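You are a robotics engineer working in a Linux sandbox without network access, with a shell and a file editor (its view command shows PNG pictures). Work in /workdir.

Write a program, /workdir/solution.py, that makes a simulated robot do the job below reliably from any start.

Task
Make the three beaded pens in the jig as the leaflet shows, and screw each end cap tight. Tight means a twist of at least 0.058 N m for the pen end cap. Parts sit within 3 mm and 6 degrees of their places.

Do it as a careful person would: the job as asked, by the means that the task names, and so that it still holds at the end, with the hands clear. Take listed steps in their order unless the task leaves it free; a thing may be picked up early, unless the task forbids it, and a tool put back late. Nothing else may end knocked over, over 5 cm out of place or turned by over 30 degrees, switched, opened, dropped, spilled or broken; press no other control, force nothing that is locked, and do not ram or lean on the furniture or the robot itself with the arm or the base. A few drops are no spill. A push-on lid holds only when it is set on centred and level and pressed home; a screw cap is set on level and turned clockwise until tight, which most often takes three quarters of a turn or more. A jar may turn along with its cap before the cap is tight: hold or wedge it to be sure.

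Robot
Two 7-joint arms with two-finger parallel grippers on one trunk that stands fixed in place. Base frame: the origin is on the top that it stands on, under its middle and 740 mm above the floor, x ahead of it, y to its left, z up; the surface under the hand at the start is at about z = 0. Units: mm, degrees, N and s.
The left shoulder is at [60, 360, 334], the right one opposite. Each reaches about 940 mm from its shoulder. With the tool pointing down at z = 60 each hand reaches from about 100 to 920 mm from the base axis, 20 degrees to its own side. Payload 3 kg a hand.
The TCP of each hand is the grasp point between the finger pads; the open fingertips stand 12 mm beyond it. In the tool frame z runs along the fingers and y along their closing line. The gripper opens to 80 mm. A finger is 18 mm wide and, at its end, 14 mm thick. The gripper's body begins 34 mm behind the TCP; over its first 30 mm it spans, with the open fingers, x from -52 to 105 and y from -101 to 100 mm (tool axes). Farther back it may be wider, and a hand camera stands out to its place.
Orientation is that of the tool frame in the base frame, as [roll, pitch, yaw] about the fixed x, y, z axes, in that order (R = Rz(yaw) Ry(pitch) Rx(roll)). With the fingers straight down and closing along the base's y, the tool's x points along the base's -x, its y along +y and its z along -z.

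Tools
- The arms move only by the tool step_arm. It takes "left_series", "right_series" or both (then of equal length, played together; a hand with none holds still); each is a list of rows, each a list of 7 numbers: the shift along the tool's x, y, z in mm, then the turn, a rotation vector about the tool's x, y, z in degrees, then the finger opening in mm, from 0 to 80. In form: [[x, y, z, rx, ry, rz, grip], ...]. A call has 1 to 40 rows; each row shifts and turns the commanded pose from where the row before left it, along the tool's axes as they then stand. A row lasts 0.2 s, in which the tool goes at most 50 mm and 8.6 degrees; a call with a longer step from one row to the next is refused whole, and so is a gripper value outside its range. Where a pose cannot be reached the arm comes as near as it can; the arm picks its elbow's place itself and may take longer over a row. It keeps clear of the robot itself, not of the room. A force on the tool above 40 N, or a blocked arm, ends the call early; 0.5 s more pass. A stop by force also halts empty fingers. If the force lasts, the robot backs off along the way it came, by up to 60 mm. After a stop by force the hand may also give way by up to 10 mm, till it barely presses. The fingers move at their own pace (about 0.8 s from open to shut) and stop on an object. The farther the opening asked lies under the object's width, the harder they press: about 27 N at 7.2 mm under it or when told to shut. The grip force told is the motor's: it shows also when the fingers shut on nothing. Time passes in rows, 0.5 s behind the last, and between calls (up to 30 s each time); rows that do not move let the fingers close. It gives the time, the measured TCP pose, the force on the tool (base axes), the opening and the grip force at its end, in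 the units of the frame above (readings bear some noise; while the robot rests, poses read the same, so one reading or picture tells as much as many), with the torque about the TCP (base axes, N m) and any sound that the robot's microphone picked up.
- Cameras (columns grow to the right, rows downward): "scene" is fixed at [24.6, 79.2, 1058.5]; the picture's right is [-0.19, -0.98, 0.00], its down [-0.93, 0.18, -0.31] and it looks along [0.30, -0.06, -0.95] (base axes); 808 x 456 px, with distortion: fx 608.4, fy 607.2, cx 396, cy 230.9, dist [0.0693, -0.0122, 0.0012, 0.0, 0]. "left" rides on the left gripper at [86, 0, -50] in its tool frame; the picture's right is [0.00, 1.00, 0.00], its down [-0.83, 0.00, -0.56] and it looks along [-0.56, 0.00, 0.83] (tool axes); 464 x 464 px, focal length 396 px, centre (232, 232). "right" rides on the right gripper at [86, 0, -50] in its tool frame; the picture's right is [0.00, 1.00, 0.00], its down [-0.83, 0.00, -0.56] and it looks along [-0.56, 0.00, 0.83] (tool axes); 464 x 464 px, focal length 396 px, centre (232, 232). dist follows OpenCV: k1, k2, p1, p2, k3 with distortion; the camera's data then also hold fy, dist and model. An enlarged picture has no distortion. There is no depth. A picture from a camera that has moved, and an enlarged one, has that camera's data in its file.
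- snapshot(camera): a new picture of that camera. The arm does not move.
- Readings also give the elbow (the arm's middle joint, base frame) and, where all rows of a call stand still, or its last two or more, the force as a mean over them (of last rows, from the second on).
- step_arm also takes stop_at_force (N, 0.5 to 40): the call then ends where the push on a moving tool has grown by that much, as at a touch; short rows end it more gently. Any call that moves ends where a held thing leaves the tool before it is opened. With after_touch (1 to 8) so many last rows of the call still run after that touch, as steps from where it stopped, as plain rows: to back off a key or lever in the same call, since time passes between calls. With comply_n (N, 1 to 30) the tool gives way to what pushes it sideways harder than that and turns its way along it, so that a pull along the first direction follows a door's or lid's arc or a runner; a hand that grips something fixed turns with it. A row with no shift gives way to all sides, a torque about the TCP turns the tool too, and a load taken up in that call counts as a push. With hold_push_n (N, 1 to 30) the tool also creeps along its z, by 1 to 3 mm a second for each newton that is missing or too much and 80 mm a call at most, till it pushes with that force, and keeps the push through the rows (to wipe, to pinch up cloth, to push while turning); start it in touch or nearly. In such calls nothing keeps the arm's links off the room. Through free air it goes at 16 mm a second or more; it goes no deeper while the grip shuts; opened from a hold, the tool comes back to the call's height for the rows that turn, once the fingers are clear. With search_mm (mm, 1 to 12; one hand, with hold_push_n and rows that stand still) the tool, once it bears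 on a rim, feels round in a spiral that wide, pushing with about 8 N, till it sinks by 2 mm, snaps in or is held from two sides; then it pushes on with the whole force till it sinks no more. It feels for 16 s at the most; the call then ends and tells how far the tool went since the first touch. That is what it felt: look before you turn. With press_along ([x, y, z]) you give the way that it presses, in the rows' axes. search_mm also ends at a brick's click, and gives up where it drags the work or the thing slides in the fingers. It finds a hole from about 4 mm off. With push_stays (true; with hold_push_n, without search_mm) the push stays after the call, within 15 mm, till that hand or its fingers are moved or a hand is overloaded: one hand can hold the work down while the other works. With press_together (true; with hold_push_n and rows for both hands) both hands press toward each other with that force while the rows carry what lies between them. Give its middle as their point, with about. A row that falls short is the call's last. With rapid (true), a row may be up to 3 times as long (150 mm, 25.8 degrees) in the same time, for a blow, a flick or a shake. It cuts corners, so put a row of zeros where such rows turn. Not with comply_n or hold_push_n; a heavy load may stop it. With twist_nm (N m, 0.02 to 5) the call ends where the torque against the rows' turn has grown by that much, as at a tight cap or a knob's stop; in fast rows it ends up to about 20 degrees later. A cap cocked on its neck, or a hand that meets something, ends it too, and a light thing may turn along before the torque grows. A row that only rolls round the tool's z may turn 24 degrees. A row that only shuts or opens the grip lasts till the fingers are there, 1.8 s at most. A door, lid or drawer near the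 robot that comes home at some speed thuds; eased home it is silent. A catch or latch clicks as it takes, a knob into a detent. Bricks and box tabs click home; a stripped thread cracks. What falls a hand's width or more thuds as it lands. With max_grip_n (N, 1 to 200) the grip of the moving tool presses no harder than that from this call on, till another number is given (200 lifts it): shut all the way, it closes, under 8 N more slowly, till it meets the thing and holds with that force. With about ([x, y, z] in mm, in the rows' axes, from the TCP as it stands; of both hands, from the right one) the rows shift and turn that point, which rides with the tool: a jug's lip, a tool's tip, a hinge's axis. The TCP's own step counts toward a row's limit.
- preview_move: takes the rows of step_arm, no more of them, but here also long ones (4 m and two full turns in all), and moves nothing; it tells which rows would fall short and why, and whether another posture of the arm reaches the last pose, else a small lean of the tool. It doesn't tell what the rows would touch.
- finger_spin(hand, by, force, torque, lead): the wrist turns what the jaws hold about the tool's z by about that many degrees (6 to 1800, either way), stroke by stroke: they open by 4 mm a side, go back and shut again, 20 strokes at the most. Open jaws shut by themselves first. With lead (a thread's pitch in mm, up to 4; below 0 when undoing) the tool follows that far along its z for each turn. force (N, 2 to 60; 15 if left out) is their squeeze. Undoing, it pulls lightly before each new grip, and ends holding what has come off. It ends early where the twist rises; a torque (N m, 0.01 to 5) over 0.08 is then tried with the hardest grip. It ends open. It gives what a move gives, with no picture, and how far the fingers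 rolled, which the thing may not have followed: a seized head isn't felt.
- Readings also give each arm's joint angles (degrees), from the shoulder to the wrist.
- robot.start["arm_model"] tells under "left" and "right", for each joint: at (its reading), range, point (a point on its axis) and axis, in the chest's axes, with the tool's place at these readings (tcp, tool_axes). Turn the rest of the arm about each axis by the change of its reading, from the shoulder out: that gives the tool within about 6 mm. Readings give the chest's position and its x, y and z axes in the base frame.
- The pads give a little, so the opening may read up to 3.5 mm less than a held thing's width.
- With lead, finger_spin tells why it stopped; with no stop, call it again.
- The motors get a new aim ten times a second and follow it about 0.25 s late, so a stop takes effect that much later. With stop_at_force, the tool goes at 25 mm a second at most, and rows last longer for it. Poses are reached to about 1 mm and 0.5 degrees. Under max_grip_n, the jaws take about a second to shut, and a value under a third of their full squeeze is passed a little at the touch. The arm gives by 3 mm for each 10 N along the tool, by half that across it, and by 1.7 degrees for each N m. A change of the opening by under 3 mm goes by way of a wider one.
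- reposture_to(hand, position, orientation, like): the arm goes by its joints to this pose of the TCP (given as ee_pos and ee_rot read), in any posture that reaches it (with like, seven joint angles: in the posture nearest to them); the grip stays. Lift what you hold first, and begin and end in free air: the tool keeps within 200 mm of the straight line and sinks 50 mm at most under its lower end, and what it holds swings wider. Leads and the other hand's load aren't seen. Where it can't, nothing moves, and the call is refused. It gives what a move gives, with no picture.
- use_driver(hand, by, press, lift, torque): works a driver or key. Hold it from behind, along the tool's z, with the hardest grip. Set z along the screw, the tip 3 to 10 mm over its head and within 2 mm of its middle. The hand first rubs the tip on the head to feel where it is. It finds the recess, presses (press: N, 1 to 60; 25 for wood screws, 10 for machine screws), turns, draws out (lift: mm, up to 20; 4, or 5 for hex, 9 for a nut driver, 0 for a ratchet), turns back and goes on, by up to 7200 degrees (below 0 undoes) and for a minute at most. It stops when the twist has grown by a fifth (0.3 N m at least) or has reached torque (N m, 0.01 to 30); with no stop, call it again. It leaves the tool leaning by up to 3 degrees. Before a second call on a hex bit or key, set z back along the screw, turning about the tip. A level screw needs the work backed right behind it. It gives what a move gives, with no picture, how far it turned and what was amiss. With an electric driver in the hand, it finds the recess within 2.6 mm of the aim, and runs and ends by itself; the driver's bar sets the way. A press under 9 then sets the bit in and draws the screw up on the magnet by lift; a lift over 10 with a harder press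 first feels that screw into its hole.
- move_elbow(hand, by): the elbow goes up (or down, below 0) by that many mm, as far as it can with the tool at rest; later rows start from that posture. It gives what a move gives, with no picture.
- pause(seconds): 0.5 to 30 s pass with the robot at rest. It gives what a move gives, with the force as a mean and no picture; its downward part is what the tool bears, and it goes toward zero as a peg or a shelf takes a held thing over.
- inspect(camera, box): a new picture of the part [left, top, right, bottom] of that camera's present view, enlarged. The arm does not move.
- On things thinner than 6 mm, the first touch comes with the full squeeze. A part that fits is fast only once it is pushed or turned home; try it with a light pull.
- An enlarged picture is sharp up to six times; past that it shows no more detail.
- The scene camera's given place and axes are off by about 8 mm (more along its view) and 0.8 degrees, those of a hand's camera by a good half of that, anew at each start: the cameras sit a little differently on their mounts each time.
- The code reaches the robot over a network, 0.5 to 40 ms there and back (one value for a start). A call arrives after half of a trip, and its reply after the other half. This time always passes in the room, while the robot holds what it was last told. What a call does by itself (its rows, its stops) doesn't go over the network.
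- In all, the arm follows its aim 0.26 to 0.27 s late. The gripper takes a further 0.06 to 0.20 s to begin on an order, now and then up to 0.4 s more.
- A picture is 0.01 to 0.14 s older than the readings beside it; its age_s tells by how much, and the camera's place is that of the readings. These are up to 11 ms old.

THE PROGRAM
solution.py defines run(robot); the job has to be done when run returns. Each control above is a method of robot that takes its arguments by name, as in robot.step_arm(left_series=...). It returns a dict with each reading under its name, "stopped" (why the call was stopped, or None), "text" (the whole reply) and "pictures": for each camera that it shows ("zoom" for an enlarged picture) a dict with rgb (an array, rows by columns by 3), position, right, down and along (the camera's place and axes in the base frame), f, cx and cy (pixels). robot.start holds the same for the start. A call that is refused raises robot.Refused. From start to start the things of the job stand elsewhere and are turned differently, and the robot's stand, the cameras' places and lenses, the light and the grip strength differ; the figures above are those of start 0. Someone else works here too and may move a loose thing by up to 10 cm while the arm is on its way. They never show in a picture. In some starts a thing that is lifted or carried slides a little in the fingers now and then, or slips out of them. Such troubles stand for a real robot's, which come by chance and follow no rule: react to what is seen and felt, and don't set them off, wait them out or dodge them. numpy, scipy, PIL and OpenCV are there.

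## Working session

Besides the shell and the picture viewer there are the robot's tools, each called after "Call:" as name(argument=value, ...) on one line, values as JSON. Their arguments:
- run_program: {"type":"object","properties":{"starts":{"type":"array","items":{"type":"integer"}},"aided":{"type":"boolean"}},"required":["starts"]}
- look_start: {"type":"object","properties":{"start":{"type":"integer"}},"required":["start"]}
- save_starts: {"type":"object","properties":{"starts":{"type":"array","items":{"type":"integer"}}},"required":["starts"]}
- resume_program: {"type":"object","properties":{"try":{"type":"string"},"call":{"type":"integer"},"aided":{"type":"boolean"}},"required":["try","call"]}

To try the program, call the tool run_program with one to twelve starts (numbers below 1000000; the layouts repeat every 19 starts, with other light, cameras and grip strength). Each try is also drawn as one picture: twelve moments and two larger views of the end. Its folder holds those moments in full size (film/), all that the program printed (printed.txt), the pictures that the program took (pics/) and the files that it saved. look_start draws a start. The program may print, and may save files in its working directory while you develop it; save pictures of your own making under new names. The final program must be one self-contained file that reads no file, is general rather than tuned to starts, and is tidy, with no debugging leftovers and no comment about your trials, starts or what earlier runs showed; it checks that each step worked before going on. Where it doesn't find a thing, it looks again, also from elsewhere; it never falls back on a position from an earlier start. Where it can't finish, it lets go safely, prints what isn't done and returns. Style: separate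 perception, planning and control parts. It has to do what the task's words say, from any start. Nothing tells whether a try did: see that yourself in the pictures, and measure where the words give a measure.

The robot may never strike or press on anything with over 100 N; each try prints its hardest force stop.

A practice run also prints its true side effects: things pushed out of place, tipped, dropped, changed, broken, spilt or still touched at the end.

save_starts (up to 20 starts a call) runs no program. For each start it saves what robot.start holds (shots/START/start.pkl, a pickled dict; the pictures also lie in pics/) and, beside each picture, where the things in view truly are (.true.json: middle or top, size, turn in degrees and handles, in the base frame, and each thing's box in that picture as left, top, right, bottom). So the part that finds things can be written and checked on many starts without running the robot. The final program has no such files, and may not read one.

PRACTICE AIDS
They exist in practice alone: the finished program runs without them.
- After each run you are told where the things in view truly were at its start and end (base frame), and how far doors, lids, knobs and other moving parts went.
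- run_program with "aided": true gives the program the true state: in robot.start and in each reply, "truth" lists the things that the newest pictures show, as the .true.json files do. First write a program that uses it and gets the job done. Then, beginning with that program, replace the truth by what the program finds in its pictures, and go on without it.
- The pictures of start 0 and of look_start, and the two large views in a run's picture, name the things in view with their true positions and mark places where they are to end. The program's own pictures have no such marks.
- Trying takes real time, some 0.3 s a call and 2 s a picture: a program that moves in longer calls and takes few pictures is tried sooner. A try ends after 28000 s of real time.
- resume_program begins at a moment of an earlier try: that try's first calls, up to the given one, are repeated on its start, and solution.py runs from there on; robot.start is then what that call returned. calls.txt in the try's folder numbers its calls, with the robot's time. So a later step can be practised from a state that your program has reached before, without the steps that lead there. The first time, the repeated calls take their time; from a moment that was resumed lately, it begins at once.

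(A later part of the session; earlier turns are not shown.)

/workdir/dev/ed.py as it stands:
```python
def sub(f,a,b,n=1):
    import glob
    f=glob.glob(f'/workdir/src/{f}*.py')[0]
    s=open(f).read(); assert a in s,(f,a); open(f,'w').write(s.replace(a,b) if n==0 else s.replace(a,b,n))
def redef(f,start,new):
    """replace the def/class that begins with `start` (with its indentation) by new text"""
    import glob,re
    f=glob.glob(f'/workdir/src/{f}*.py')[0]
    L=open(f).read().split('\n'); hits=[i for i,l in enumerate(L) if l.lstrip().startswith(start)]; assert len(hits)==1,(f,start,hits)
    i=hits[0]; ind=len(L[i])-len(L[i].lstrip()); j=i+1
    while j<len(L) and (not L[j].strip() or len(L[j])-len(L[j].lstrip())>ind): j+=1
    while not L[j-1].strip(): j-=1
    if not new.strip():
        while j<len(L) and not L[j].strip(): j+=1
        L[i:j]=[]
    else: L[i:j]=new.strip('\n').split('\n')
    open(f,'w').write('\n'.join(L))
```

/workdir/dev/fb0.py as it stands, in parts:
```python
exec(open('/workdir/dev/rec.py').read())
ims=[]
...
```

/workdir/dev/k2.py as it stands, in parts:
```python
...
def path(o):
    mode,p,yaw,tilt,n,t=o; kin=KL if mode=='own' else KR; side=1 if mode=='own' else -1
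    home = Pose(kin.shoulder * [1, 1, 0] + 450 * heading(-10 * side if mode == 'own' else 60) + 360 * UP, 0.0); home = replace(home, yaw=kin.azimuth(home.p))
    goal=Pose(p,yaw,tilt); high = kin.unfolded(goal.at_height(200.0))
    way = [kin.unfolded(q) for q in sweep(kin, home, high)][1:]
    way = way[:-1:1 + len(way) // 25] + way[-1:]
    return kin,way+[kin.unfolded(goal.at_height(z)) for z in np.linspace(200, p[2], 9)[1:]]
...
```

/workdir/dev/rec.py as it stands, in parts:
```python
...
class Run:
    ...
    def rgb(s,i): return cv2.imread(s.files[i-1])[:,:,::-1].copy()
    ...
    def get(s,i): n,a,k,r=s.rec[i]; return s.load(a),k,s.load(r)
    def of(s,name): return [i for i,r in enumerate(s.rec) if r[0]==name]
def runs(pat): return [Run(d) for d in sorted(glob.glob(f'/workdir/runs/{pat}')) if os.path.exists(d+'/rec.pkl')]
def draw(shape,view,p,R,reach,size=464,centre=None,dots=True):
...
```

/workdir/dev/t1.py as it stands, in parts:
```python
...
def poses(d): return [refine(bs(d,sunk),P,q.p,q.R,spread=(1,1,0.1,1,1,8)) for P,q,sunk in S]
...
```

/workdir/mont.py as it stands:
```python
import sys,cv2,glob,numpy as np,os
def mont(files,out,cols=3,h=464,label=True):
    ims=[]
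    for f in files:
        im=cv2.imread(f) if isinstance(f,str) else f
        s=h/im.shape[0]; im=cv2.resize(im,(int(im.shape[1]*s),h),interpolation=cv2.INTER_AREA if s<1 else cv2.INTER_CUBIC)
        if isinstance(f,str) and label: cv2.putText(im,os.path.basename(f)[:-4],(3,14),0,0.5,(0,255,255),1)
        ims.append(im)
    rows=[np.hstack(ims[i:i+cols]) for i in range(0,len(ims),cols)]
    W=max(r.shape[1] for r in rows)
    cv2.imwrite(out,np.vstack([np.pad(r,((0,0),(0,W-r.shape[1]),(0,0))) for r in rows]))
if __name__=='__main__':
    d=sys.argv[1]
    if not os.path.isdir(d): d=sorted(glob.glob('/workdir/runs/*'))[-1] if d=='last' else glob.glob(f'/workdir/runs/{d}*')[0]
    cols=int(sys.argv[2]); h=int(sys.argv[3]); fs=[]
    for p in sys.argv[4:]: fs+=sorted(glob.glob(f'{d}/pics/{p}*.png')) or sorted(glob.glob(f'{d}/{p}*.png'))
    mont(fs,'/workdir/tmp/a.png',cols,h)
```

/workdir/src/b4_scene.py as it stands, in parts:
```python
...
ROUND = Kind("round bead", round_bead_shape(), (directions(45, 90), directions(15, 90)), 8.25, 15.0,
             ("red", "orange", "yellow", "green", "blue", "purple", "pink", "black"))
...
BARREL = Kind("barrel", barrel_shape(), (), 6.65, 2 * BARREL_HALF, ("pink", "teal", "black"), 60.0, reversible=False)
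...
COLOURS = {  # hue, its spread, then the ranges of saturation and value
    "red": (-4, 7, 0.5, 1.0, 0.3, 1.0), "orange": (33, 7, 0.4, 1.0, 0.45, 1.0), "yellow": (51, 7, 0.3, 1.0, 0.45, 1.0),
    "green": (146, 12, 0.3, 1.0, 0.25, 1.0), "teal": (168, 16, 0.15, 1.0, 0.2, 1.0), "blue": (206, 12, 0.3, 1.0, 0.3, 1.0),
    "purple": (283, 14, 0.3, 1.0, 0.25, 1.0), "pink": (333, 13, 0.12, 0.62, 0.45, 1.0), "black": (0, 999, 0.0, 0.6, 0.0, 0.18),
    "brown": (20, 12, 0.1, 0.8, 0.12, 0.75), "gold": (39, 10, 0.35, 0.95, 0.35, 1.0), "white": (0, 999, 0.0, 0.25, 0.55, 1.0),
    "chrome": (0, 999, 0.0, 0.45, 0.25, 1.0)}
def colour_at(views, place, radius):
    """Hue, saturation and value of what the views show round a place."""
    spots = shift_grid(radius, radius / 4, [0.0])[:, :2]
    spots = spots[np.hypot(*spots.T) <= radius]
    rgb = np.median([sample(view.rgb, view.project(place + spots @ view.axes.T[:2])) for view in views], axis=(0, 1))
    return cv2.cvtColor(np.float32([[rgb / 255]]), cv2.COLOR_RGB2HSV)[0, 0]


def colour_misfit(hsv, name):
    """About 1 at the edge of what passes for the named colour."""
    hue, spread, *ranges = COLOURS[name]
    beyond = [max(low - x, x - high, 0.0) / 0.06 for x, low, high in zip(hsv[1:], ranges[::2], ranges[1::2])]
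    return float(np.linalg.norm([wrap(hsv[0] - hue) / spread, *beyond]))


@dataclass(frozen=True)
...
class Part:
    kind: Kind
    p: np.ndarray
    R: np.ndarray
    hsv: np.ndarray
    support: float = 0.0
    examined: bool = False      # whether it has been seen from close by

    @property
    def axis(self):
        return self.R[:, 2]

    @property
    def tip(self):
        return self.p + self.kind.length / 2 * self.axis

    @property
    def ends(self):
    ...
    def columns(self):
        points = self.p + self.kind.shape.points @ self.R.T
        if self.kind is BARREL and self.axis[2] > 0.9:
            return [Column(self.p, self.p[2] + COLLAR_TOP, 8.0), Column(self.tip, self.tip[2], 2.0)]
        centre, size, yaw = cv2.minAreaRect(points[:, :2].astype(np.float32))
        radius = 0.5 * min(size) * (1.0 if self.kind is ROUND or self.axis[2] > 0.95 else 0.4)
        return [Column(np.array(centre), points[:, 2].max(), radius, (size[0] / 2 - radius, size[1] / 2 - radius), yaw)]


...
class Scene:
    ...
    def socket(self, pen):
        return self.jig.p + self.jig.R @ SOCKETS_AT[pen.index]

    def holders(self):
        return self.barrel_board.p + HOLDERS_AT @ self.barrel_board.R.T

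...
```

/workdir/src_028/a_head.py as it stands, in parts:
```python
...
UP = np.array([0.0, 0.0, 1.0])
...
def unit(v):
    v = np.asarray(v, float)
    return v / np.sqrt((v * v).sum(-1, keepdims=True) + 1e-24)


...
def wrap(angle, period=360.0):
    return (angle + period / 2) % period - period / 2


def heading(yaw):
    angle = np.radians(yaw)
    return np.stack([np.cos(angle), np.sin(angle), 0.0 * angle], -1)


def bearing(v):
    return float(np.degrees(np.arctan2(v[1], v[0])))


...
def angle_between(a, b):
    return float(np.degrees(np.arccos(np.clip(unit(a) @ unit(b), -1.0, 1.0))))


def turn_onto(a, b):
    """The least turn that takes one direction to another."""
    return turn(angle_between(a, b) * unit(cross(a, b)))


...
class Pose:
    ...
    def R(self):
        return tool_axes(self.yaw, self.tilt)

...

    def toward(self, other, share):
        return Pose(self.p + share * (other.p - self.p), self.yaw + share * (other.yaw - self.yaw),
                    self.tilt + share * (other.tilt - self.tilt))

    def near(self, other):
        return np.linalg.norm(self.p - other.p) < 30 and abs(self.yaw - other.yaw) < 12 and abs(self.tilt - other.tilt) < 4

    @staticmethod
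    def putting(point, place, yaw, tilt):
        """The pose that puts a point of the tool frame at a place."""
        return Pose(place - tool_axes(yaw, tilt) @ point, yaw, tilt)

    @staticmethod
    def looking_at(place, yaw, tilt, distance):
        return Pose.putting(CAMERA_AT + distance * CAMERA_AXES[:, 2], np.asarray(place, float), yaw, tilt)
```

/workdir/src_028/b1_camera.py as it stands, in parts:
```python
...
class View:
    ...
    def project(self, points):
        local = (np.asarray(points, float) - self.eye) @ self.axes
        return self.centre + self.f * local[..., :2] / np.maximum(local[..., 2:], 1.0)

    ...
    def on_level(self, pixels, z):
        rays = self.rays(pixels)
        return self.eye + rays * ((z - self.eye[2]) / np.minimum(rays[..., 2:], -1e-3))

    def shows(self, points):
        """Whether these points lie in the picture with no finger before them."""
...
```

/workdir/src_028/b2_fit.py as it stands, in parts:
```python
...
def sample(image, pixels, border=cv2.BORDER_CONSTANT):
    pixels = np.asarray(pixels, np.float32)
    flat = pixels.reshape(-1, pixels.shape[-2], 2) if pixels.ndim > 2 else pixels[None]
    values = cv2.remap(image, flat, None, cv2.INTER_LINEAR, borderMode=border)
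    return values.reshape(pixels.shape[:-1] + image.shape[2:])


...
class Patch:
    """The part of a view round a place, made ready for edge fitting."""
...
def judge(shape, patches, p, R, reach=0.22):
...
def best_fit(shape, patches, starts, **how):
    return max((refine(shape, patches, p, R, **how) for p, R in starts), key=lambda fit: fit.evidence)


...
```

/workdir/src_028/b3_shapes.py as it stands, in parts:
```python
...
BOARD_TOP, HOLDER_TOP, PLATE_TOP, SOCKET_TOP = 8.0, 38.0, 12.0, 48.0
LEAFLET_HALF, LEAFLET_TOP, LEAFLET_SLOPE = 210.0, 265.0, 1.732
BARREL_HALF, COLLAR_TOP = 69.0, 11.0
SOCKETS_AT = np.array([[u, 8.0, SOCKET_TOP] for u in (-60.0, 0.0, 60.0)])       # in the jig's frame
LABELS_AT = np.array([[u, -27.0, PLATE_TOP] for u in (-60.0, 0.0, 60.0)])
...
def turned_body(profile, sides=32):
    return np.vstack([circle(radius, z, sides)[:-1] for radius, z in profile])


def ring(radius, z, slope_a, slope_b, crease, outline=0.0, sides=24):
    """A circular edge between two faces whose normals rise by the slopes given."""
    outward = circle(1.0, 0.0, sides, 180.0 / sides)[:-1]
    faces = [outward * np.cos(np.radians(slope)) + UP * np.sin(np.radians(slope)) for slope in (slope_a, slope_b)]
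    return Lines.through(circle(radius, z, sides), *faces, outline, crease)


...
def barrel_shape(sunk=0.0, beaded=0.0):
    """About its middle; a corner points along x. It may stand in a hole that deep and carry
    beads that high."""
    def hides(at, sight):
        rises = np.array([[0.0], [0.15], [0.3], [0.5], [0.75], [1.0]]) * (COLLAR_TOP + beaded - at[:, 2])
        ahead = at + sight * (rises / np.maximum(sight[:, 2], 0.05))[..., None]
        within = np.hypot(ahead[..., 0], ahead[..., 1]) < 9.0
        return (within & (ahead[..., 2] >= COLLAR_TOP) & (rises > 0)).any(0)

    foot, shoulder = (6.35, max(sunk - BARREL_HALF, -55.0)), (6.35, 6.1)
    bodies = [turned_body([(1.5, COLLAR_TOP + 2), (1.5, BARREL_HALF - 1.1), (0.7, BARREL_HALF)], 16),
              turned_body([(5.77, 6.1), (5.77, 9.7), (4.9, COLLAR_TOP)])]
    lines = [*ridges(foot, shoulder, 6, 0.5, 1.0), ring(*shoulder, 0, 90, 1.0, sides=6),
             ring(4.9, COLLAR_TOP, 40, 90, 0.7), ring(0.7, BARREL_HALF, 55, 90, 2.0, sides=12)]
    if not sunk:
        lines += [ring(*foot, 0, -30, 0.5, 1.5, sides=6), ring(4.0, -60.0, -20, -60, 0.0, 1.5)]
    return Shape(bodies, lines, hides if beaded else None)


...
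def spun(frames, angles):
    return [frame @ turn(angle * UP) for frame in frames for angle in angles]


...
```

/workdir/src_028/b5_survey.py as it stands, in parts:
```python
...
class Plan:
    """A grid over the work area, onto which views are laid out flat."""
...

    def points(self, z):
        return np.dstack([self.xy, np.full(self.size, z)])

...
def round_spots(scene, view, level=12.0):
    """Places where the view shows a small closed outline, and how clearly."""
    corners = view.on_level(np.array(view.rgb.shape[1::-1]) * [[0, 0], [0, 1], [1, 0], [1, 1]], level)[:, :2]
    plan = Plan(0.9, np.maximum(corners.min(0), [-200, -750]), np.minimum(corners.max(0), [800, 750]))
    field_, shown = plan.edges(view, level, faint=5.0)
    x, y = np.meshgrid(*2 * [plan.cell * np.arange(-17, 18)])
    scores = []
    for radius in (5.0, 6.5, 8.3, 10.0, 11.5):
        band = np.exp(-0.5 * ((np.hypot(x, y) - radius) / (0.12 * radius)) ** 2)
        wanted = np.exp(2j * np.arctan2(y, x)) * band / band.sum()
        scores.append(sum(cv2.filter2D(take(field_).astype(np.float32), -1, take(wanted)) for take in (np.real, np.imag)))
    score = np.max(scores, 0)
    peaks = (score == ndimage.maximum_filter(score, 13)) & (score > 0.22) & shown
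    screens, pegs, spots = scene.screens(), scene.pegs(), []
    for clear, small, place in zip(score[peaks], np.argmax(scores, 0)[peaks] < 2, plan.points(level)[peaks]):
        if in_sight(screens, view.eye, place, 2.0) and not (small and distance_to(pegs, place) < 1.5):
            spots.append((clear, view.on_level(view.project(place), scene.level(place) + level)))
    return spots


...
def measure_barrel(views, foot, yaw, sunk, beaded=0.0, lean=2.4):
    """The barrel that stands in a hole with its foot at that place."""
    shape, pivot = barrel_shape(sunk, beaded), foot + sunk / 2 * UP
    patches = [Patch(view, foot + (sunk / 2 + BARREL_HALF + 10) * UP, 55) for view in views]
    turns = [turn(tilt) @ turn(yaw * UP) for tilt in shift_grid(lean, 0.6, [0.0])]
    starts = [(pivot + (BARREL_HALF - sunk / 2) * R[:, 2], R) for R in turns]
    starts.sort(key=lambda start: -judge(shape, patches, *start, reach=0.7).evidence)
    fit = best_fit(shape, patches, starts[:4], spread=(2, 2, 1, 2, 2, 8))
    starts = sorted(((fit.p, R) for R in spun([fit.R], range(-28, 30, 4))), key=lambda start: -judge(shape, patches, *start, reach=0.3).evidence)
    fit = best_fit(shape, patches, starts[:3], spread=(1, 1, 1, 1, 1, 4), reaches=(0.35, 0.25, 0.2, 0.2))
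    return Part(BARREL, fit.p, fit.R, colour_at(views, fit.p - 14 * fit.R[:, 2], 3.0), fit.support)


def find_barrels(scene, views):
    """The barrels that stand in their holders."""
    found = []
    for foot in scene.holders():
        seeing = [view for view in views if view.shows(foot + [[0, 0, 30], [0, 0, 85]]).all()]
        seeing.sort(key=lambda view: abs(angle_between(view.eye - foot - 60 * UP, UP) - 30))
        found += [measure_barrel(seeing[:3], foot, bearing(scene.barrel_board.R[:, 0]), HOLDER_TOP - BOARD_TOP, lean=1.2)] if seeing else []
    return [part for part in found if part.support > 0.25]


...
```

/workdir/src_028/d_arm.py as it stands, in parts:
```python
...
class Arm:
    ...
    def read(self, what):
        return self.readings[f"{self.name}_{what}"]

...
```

View /workdir/tmp/fb0.png

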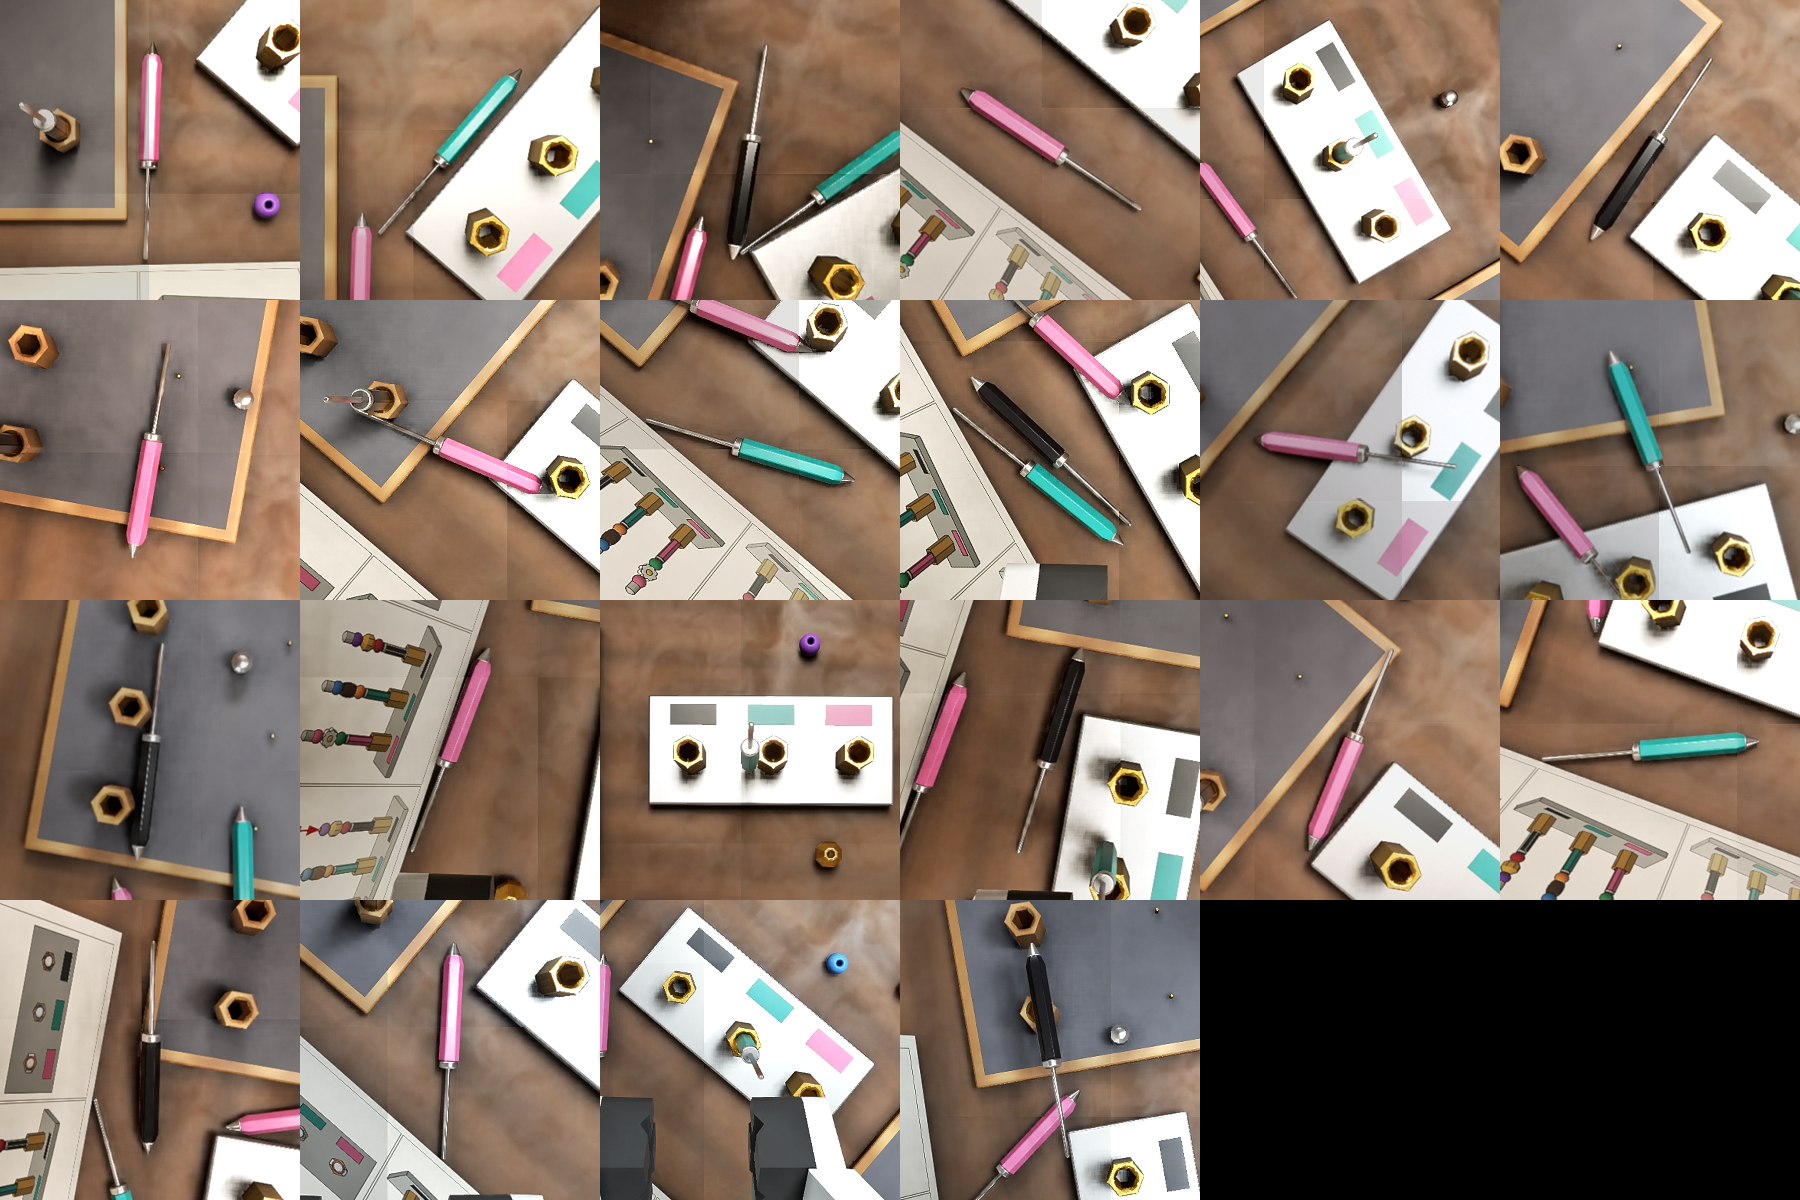

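```bash
cd /workdir; python3 - <<'E'
import sys; sys.path.insert(0,'/workdir/dev')
from ed import *
redef('b4','def colour_misfit','''
def colour_misfit(hsv, name):
    """About 1 at the edge of what passes for the named colour."""
    hue, spread, *ranges = COLOURS[name]
    beyond = np.abs(hsv[..., 1:] - np.clip(hsv[..., 1:], ranges[::2], ranges[1::2])) / 0.06
    return np.sqrt((wrap(hsv[..., 0] - hue) / spread) ** 2 + (beyond ** 2).sum(-1))
''')
sub('b4','''    examined: bool = False      # whether it has been seen from close by
''','''    sunk: float = 0.0           # how deep a barrel stands in a hole
    examined: bool = False      # whether it has been seen from close by
''')
sub('b4','''        if self.kind is BARREL and self.axis[2] > 0.9:
''','''        if self.sunk:
''')
sub('b4','''        radius = 0.5 * min(size) * (1.0 if self.kind is ROUND or self.axis[2] > 0.95 else 0.4)''','''        radius = 0.5 * min(size) * (1.0 if self.kind is ROUND or self.axis[2] > 0.95 else 0.4)''')
sub('b4','''    @property
    def flats(self):''','''    def holes(self):
        """Where a loose barrel may stand, in a holder or an empty socket: its foot, its yaw and the hole's depth."""
        depth = SOCKET_TOP - PLATE_TOP
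        return ([(foot, bearing(self.barrel_board.R[:, 0]), HOLDER_TOP - BOARD_TOP) for foot in self.holders()]
                + [(self.socket(pen) - depth * UP, bearing(self.jig.R[:, 1]), depth) for pen in self.pens if not pen.barrel])

    @property
    def flats(self):''')
sub('b5','''colour_at(views, fit.p - 14 * fit.R[:, 2], 3.0), fit.support)
''','''colour_at(views, fit.p - 14 * fit.R[:, 2], 3.0), fit.support, sunk)
''')
redef('b5','def find_barrels','''
def find_barrels(views, holes):
    """The barrels that stand in these holes."""
    found = []
    for foot, yaw, depth in holes:
        seeing = [view for view in views if view.shows(foot + [[0, 0, 30], [0, 0, 85]]).all()]
        seeing.sort(key=lambda view: abs(angle_between(view.eye - foot - 60 * UP, UP) - 30))
        found += [measure_barrel(seeing[:3], foot, yaw, depth, lean=1.2)] if seeing else []
    return [part for part in found if part.support > 0.25]


def strangeness(view, colour):
    """For each pixel how far it is from a colour."""
    return np.minimum(colour_misfit(cv2.cvtColor(view.rgb / np.float32(255), cv2.COLOR_RGB2HSV), colour), 3.0).astype(np.float32)


def streaks(view, strange):
    """Where a view shows a streak of a colour, as long and as wide as a barrel's body: how clearly, its middle and its direction."""
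    plan = Plan.under(view, 10.0, 1.5)
    points, (x, y) = plan.points(10.0), np.meshgrid(*2 * [plan.cell * np.arange(-22, 23)])
    flat, yaws, scores = np.where(view.shows(points), sample(strange, view.project(points)), np.float32(3.0)), np.arange(0.0, 180.0, 5.0), []
    for c, s, _ in heading(yaws):
        long, aside = np.abs(c * x + s * y) < 30, np.abs(c * y - s * x)
        body, flanks = long & (aside < 4.5), long & (np.abs(aside - 11) < 2.5)
        scores.append(cv2.filter2D(flat, -1, flanks / flanks.sum() - body / body.sum()))
    score = np.max(scores, 0)
    peaks = (score == ndimage.maximum_filter(score, 21)) & (score > 0.7)
    return list(zip(score[peaks], points[peaks], heading(yaws[np.argmax(scores, 0)[peaks]])))


def measure_fallen(views, middle, axis, reaches):
    """The barrel that lies or leans with its coloured body about there, either way round."""
    patches = [Patch(view, middle, 90) for view in views]
    frames = [turn_onto(UP, sign * axis) for sign in (1, -1)]
    starts = [(middle + shift * R[:, 2], R) for R in frames for shift in (19.0, 24.5, 30.0)]
    fit = best_fit(BARREL.shape, patches, starts, spread=(5, 5, 8, 8, 8, 8), reaches=reaches)
    starts = sorted(((fit.p, R) for R in spun([fit.R], range(-28, 30, 4))), key=lambda start: -judge(BARREL.shape, patches, *start, reach=0.3).evidence)
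    fit = best_fit(BARREL.shape, patches, starts[:3], spread=(1, 1, 1, 1, 1, 4), frame=fit.R, reaches=(0.5, 0.35, 0.25, 0.2))
    return Part(BARREL, fit.p, fit.R, colour_at(views, fit.p - 24.5 * fit.R[:, 2], 4.0), fit.support)


def find_fallen(views, colour, taken):
    """The barrel of that colour which lies or leans somewhere, away from the places that are taken."""
    strange, found = {view: strangeness(view, colour) for view in views}, []
    seen = sorted(((*streak, view) for view in views for streak in streaks(view, strange[view])), key=lambda streak: -streak[0])
    along = np.array([-40, -28, -20, -10, 0, 10, 20, 28, 40])[:, None]
    for _, place, direction, first in seen[:8]:
        sight, rises = unit(first.eye - place), np.radians(np.arange(-72.0, 73.0, 4.0))[:, None]
        middles = place + np.array([(z - 10) / sight[2] * sight + shift * direction for z in np.arange(6.0, 75.0, 3.0) for shift in range(-9, 10, 3)])
        axes = unit(direction + np.tan(rises) * sight)
        points = middles[:, None, None] + along * axes[:, None]
        seeing = sorted((view for view in views if view.shows(place + along * direction).all()), key=lambda view: np.linalg.norm(view.eye - place))[:3]
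        cost = np.abs(axes[:, 2]) / 4 + middles[:, 2:] / 300 + 9.0 * (middles[:, 2:] - 40 * np.abs(axes[:, 2]) < 0)
        for view in seeing:
            blurred = cv2.GaussianBlur(strange[view], (0, 0), 3.0 * view.f / view.depth(place))
            cost = cost + sample(blurred, view.project(points), cv2.BORDER_REPLICATE) @ np.where(np.abs(along[:, 0]) < 30, 1.0, -1.0) / 7 / len(seeing)
        i, j = np.unravel_index(cost.argmin(), cost.shape)
        found += [measure_fallen(seeing, middles[i], axes[j], (3.0, 2.0, 1.4, 1.0, 0.7, 0.5, 0.35))] if seeing else []
    found = [part for part in found if part.support > 0.3 and colour_misfit(part.hsv, colour) < 3.0
             and all(np.linalg.norm(part.p - place) > 25 for place in taken)]
    return sorted(found, key=lambda part: -part.support)[:1]
''')
sub('b5','''    def points(self, z):''','''    @staticmethod
    def under(view, z, cell):
        """A grid over what a view shows of the table."""
        corners = view.on_level(np.array(view.rgb.shape[1::-1]) * [[0, 0], [0, 1], [1, 0], [1, 1]], z)[:, :2]
        return Plan(cell, np.maximum(corners.min(0), [-200, -750]), np.minimum(corners.max(0), [800, 750]))

    def points(self, z):''')
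sub('b5','''    corners = view.on_level(np.array(view.rgb.shape[1::-1]) * [[0, 0], [0, 1], [1, 0], [1, 1]], level)[:, :2]
    plan = Plan(0.9, np.maximum(corners.min(0), [-200, -750]), np.minimum(corners.max(0), [800, 750]))
''','''    plan = Plan.under(view, level, 0.9)
''')
E
cat > dev/fb1.py <<'E'
exec(open('/workdir/dev/rec.py').read())
import sys
nv=int(sys.argv[2]) if len(sys.argv)>2 else 3
ims=[]
for r in runs(sys.argv[1]):
    for i in r.of('keep_views'):
        tag=r.rec[i][1][0]
        if 'outs' in tag: continue
        (tag,views),_,_=r.get(i); views=views[:nv]
        T=[t for v in views for t in v.truth if t['name']==tag+' pen barrel']
        if not T: continue
        c=np.array(T[0]['centre'],float); t0=time.time()
        F=find_fallen(views,tag,[])
        best=sorted((round(float(s[0]),1) for v in views for s in streaks(v,strangeness(v,tag))),reverse=True)[:6]
        print(r.dir[-2:],tag,c,T[0]['tilt'],[(q.p-c,round(q.lean),round(q.support,2)) for q in F],best,'%.1fs'%(time.time()-t0),flush=True)
E
(python3 dev/fb1.py '028_start6*' > tmp/a.txt 2>&1 &  python3 dev/fb1.py '028_start7*' > tmp/b.txt 2>&1; wait); cat tmp/a.txt tmp/b.txt
```

```text
67 pink [ 341. -261.    6.] 90 [(array([-5.13, -0.47, -0.4 ]), 90, np.float64(0.72))] [2.5, 1.8, 1.6, 1.5, 1.5, 1.3] 6.6s
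67 teal [ 233. -204.    6.] 90 [(array([-3.4 ,  3.8 , -8.39]), 90, np.float64(0.59))] [2.8, 2.5, 1.8, 1.8, 1.8, 1.7] 7.1s
67 black [ 224. -254.    6.] 90 [(array([ 1.17, -0.52, -0.9 ]), 90, np.float64(0.6))] [1.9, 1.7, 1.6, 1.6, 1.4, 1.4] 7.4s
68 pink [431. -28.   6.] 90 [(array([-0.8 , -0.42, -2.65]), 90, np.float64(0.64))] [2.9, 2.9, 2.8, 1.7, 1.7, 1.1] 6.8s
68 teal [343. -40.  81.] 0 [] [1.6, 1.6, 1.6] 4.4s
68 black [ 326. -159.    6.] 90 [(array([ 3.3 ,  0.02, -2.82]), 92, np.float64(0.62))] [2.2, 2.1, 1.5, 1.3, 1.2, 1.2] 6.9s
69 pink [ 299. -175.   14.] 90 [(array([-0.01,  0.33, -1.35]), 89, np.float64(0.7))] [2.7, 2.5, 2.1, 1.7, 1.7, 1.7] 5.7s
70 pink [ 378. -214.   15.] 95 [(array([-0.46,  0.59, -1.25]), 95, np.float64(0.68))] [2.9, 2.5, 2.4, 1.6, 1.5, 0.8] 7.1s
70 teal [ 428. -138.    6.] 90 [(array([-0.02,  0.02, -1.01]), 90, np.float64(0.73))] [2.6, 2.6, 2.6, 1.7, 1.6, 1.6] 7.6s
70 black [ 415. -146.    6.] 90 [(array([ 2.02, -3.72, -3.6 ]), 94, np.float64(0.58))] [2.7, 1.7, 1.6, 1.3, 1.3, 1.2] 6.2s
71 pink [ 339. -109.   20.] 75 [(array([ 1.28, -0.48, -1.69]), 81, np.float64(0.52))] [2.7, 2.7, 2.6, 1.6, 1.6, 1.1] 8.4s
71 teal [ 287. -160.   14.] 90 [(array([ 0.55,  1.48, -0.78]), 90, np.float64(0.66))] [2.4, 2.4, 2.4, 1.4, 1.4, 1.3] 6.4s
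71 black [ 365. -251.   14.] 90 [(array([1.16, 0.89, 1.55]), 88, np.float64(0.47))] [2.3, 2.1, 1.8, 1.6, 1.5, 1.4] 6.6s
72 pink [469.  21.   6.] 90 [(array([ 0.24,  0.08, -2.52]), 89, np.float64(0.65))] [2.8, 2.7, 2.5, 1.7, 1.4, 1.4] 5.0s
72 teal [348.  43.  81.] 0 [] [1.7, 1.6, 1.6, 1.6] 5.6s
72 black [394.  -8.   6.] 93 [(array([-0.17, -4.35, -0.28]), 93, np.float64(0.69))] [2.0, 1.9, 1.7, 1.5, 1.4, 1.3] 5.6s
73 pink [ 305. -260.    8.] 88 [(array([-0.3 ,  0.35, -0.8 ]), 88, np.float64(0.7))] [2.8, 2.8, 2.7, 1.7, 1.6] 6.4s
73 teal [ 429. -181.    6.] 90 [(array([-0.11, -0.15, -1.2 ]), 90, np.float64(0.75))] [2.7, 2.6, 2.6, 1.6, 1.5, 1.5] 6.6s
73 black [ 428. -281.   15.] 81 [(array([0.17, 0.16, 0.33]), 81, np.float64(0.69))] [2.3, 2.2, 1.9, 1.4, 1.4, 1.4] 6.0s
74 pink [ 419. -170.    6.] 90 [(array([ 0.94, -0.47, -1.14]), 90, np.float64(0.73))] [2.5, 2.4, 1.4, 1.3, 1.2] 6.5s
74 teal [343. -90.  81.] 0 [] [1.3, 1.2, 1.1, 1.1, 0.9] 7.0s
74 black [ 377. -238.   44.] 90 [(array([ 0.47, -0.04, -2.57]), 91, np.float64(0.56))] [2.5, 2.3, 2.0, 1.7, 1.7, 1.6] 6.6s
```

```bash
cd /workdir; python3 - <<'E'
import sys; sys.path.insert(0,'/workdir/dev')
from ed import *
sub('b3','''        lines += [ring(*foot, 0, -30, 0.5, 1.5, sides=6), ring(4.0, -60.0, -20, -60, 0.0, 1.5)]
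''','''        bodies.append(turned_body([(3.6, -60.5), (0.7, -BARREL_HALF)], 16))
        lines += [ring(*foot, 0, -30, 0.5, 1.5, sides=6), ring(4.0, -60.0, -20, -60, 0.0, 1.5)]
''')
redef('b5','def measure_fallen','''
def measure_fallen(views, poses, reaches=(2.0, 1.4, 1.0, 0.7, 0.5, 0.35)):
    """The barrel that lies or leans at about one of these poses."""
    shape, patches = BARREL.shape, [Patch(view, poses[0][0], 90) for view in views]
    fit = best_fit(shape, patches, poses, spread=(5, 5, 8, 8, 8, 8), reaches=reaches)
    for shifts, rolls in ((np.arange(-9.0, 9.1, 0.6), [0]), ([0.0], range(-28, 30, 4))):
        starts = [(fit.p + shift * fit.R[:, 2], R) for shift in shifts for R in spun([fit.R], rolls)]
        starts.sort(key=lambda start: -judge(shape, patches, *start, reach=0.35).evidence)
        fit = best_fit(shape, patches, starts[:3], spread=(1, 1, 1, 1, 1, 4), frame=fit.R, reaches=(0.5, 0.35, 0.25, 0.2))
    return Part(BARREL, fit.p, fit.R, colour_at(views, fit.p - BODY_BELOW * fit.R[:, 2], 4.0), fit.support)
''')
sub('b5','''        found += [measure_fallen(seeing, middles[i], axes[j], (3.0, 2.0, 1.4, 1.0, 0.7, 0.5, 0.35))] if seeing else []
''','''        poses = [(middles[i] + BODY_BELOW * way, turn_onto(UP, way)) for way in (axes[j], -axes[j])]
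        found += [measure_fallen(seeing, poses)] if seeing else []
''')
sub('b3','''BARREL_HALF, COLLAR_TOP = 69.0, 11.0
''','''BARREL_HALF, COLLAR_TOP, BODY_BELOW = 69.0, 11.0, 26.0                          # from a barrel's middle
''')
E
cat > dev/fb2.py <<'E'
exec(open('/workdir/dev/rec.py').read())
ims=[]
for name in ('026_start66','027_start65'):
    r=Run(name)
    for i in r.of('find_small_parts')[1:3]:
        a,k,res=r.get(i); views=a[1]
        for col in ('pink','teal','black'):
            T=[t for v in views for t in v.truth if t['name']==col+' pen barrel']
            if not T or T[0]['tilt']<5: continue
            c=np.array(T[0]['centre'],float); t0=time.time(); F=find_fallen(views,col,[])
            print(name,i,len(views),col,c,T[0]['tilt'],[(q.p-c,round(q.lean),round(q.support,2)) for q in F],'%.1fs'%(time.time()-t0),flush=True)
            vs=sorted(views,key=lambda v:np.linalg.norm(v.project(c)-v.centre))[:2]
            ims+=[draw(BARREL.shape,v,F[0].p if F else c,F[0].R if F else np.eye(3),85,size=450,dots=bool(F),centre=c) for v in vs]
while len(ims)%4: ims.append(ims[0]*0)
cv2.imwrite('/workdir/tmp/fb0.png',np.vstack([np.hstack(ims[i:i+4]) for i in range(0,len(ims),4)]))
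E
(python3 dev/fb1.py '028_start*' 2 > tmp/a.txt 2>&1 &  python3 dev/fb2.py > tmp/b.txt 2>&1; wait); cat tmp/a.txt tmp/b.txt | sed 's/np.float64//; s/array//'
```

```text
67 pink [ 341. -261.    6.] 90 [(([ 0.43,  0.02, -4.04]), 91, (0.66))] [2.5, 1.8, 1.6, 1.5] 3.6s
67 teal [ 233. -204.    6.] 90 [(([ 0.59, -0.18, -2.11]), 94, (0.59))] [2.8, 2.5, 1.7, 1.6] 3.8s
67 black [ 224. -254.    6.] 90 [(([ 1.26, -0.41, -0.52]), 90, (0.59))] [1.9, 1.7, 1.6, 1.6, 1.3, 1.3] 5.1s
68 pink [431. -28.   6.] 90 [(([-0.17, -0.84, -4.9 ]), 92, (0.68))] [2.9, 2.9, 1.7, 1.1, 0.7] 4.0s
68 teal [343. -40.  81.] 0 [] [1.6, 1.6] 2.6s
68 black [ 326. -159.    6.] 90 [(([-1.23,  0.14, -0.54]), 89, (0.62))] [2.2, 2.1, 1.5, 1.2, 1.2, 1.2] 4.5s
69 pink [ 299. -175.   14.] 90 [(([-0.17,  0.48,  0.98]), 89, (0.66))] [2.7, 2.5, 1.7, 1.7, 1.7, 1.7] 3.6s
70 pink [ 378. -214.   15.] 95 [(([-1.94,  0.02,  1.76]), 92, (0.5))] [2.9, 2.4, 1.6, 0.8] 3.7s
70 teal [ 428. -138.    6.] 90 [(([-0.15,  0.09, -0.67]), 90, (0.68))] [2.6, 2.6, 1.6, 1.6, 1.6, 0.8] 5.0s
70 black [ 415. -146.    6.] 90 [(([ 0.74,  1.3 , -4.86]), 87, (0.65))] [2.7, 1.6, 1.3, 1.1, 1.1, 1.1] 3.8s
71 pink [ 339. -109.   20.] 75 [(([ 0.67,  2.04, -8.97]), 88, (0.52))] [2.7, 2.7, 1.6, 1.1, 0.7, 0.7] 5.8s
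71 teal [ 287. -160.   14.] 90 [(([0.55, 1.83, 1.01]), 91, (0.64))] [2.4, 2.4, 1.4, 1.4, 1.3] 3.9s
71 black [ 365. -251.   14.] 90 [(([  2.96,   2.29, -12.07]), 90, (0.51))] [2.3, 1.8, 1.6, 1.5, 1.4, 1.4] 5.8s
72 pink [469.  21.   6.] 90 [(([ 0.49, -0.07, -1.58]), 91, (0.68))] [2.7, 2.5, 1.7, 1.4, 1.4] 3.4s
72 teal [348.  43.  81.] 0 [] [1.6, 1.6, 1.6] 3.4s
72 black [394.  -8.   6.] 93 [(([ 1.18,  1.15, -8.72]), 90, (0.67))] [1.9, 1.4, 1.3, 1.3, 1.2, 1.1] 5.1s
73 pink [ 305. -260.    8.] 88 [(([-0.35,  0.33, -0.68]), 88, (0.7))] [2.8, 2.7, 1.6] 4.3s
73 teal [ 429. -181.    6.] 90 [(([-0.35,  0.53, -3.51]), 93, (0.65))] [2.6, 2.6, 1.5, 1.5] 3.3s
73 black [ 428. -281.   15.] 81 [(([-0.15,  0.29,  0.02]), 81, (0.66))] [2.2, 1.9, 1.4, 1.4, 1.4, 1.4] 4.2s
74 pink [ 419. -170.    6.] 90 [(([ 1.96, -1.64, -1.28]), 89, (0.56))] [2.5, 2.4, 1.3] 3.8s
74 teal [343. -90.  81.] 0 [] [1.3, 1.1, 1.1] 4.2s
74 black [ 377. -238.   44.] 90 [(([  1.7 ,  -1.56, -18.53]), 87, (0.57))] [2.5, 2.0, 1.7, 1.7, 1.6, 1.6] 3.7s
026_start66 44 2 pink [ 392. -280.   85.] 15 [(([-1.32,  1.17, -6.49]), 13, (0.4))] 2.5s
026_start66 49 10 pink [ 392. -280.   85.] 15 [(([-0.59,  0.02,  0.72]), 13, (0.34))] 9.6s
027_start65 71 10 black [298.   9.  35.] 60 [(([-0.98,  1.03,  0.94]), 60, (0.54))] 8.7s
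027_start65 75 2 black [298.   9.  35.] 60 [(([ 23.67, -42.05, -64.09]), 86, (0.42))] 3.3s
```

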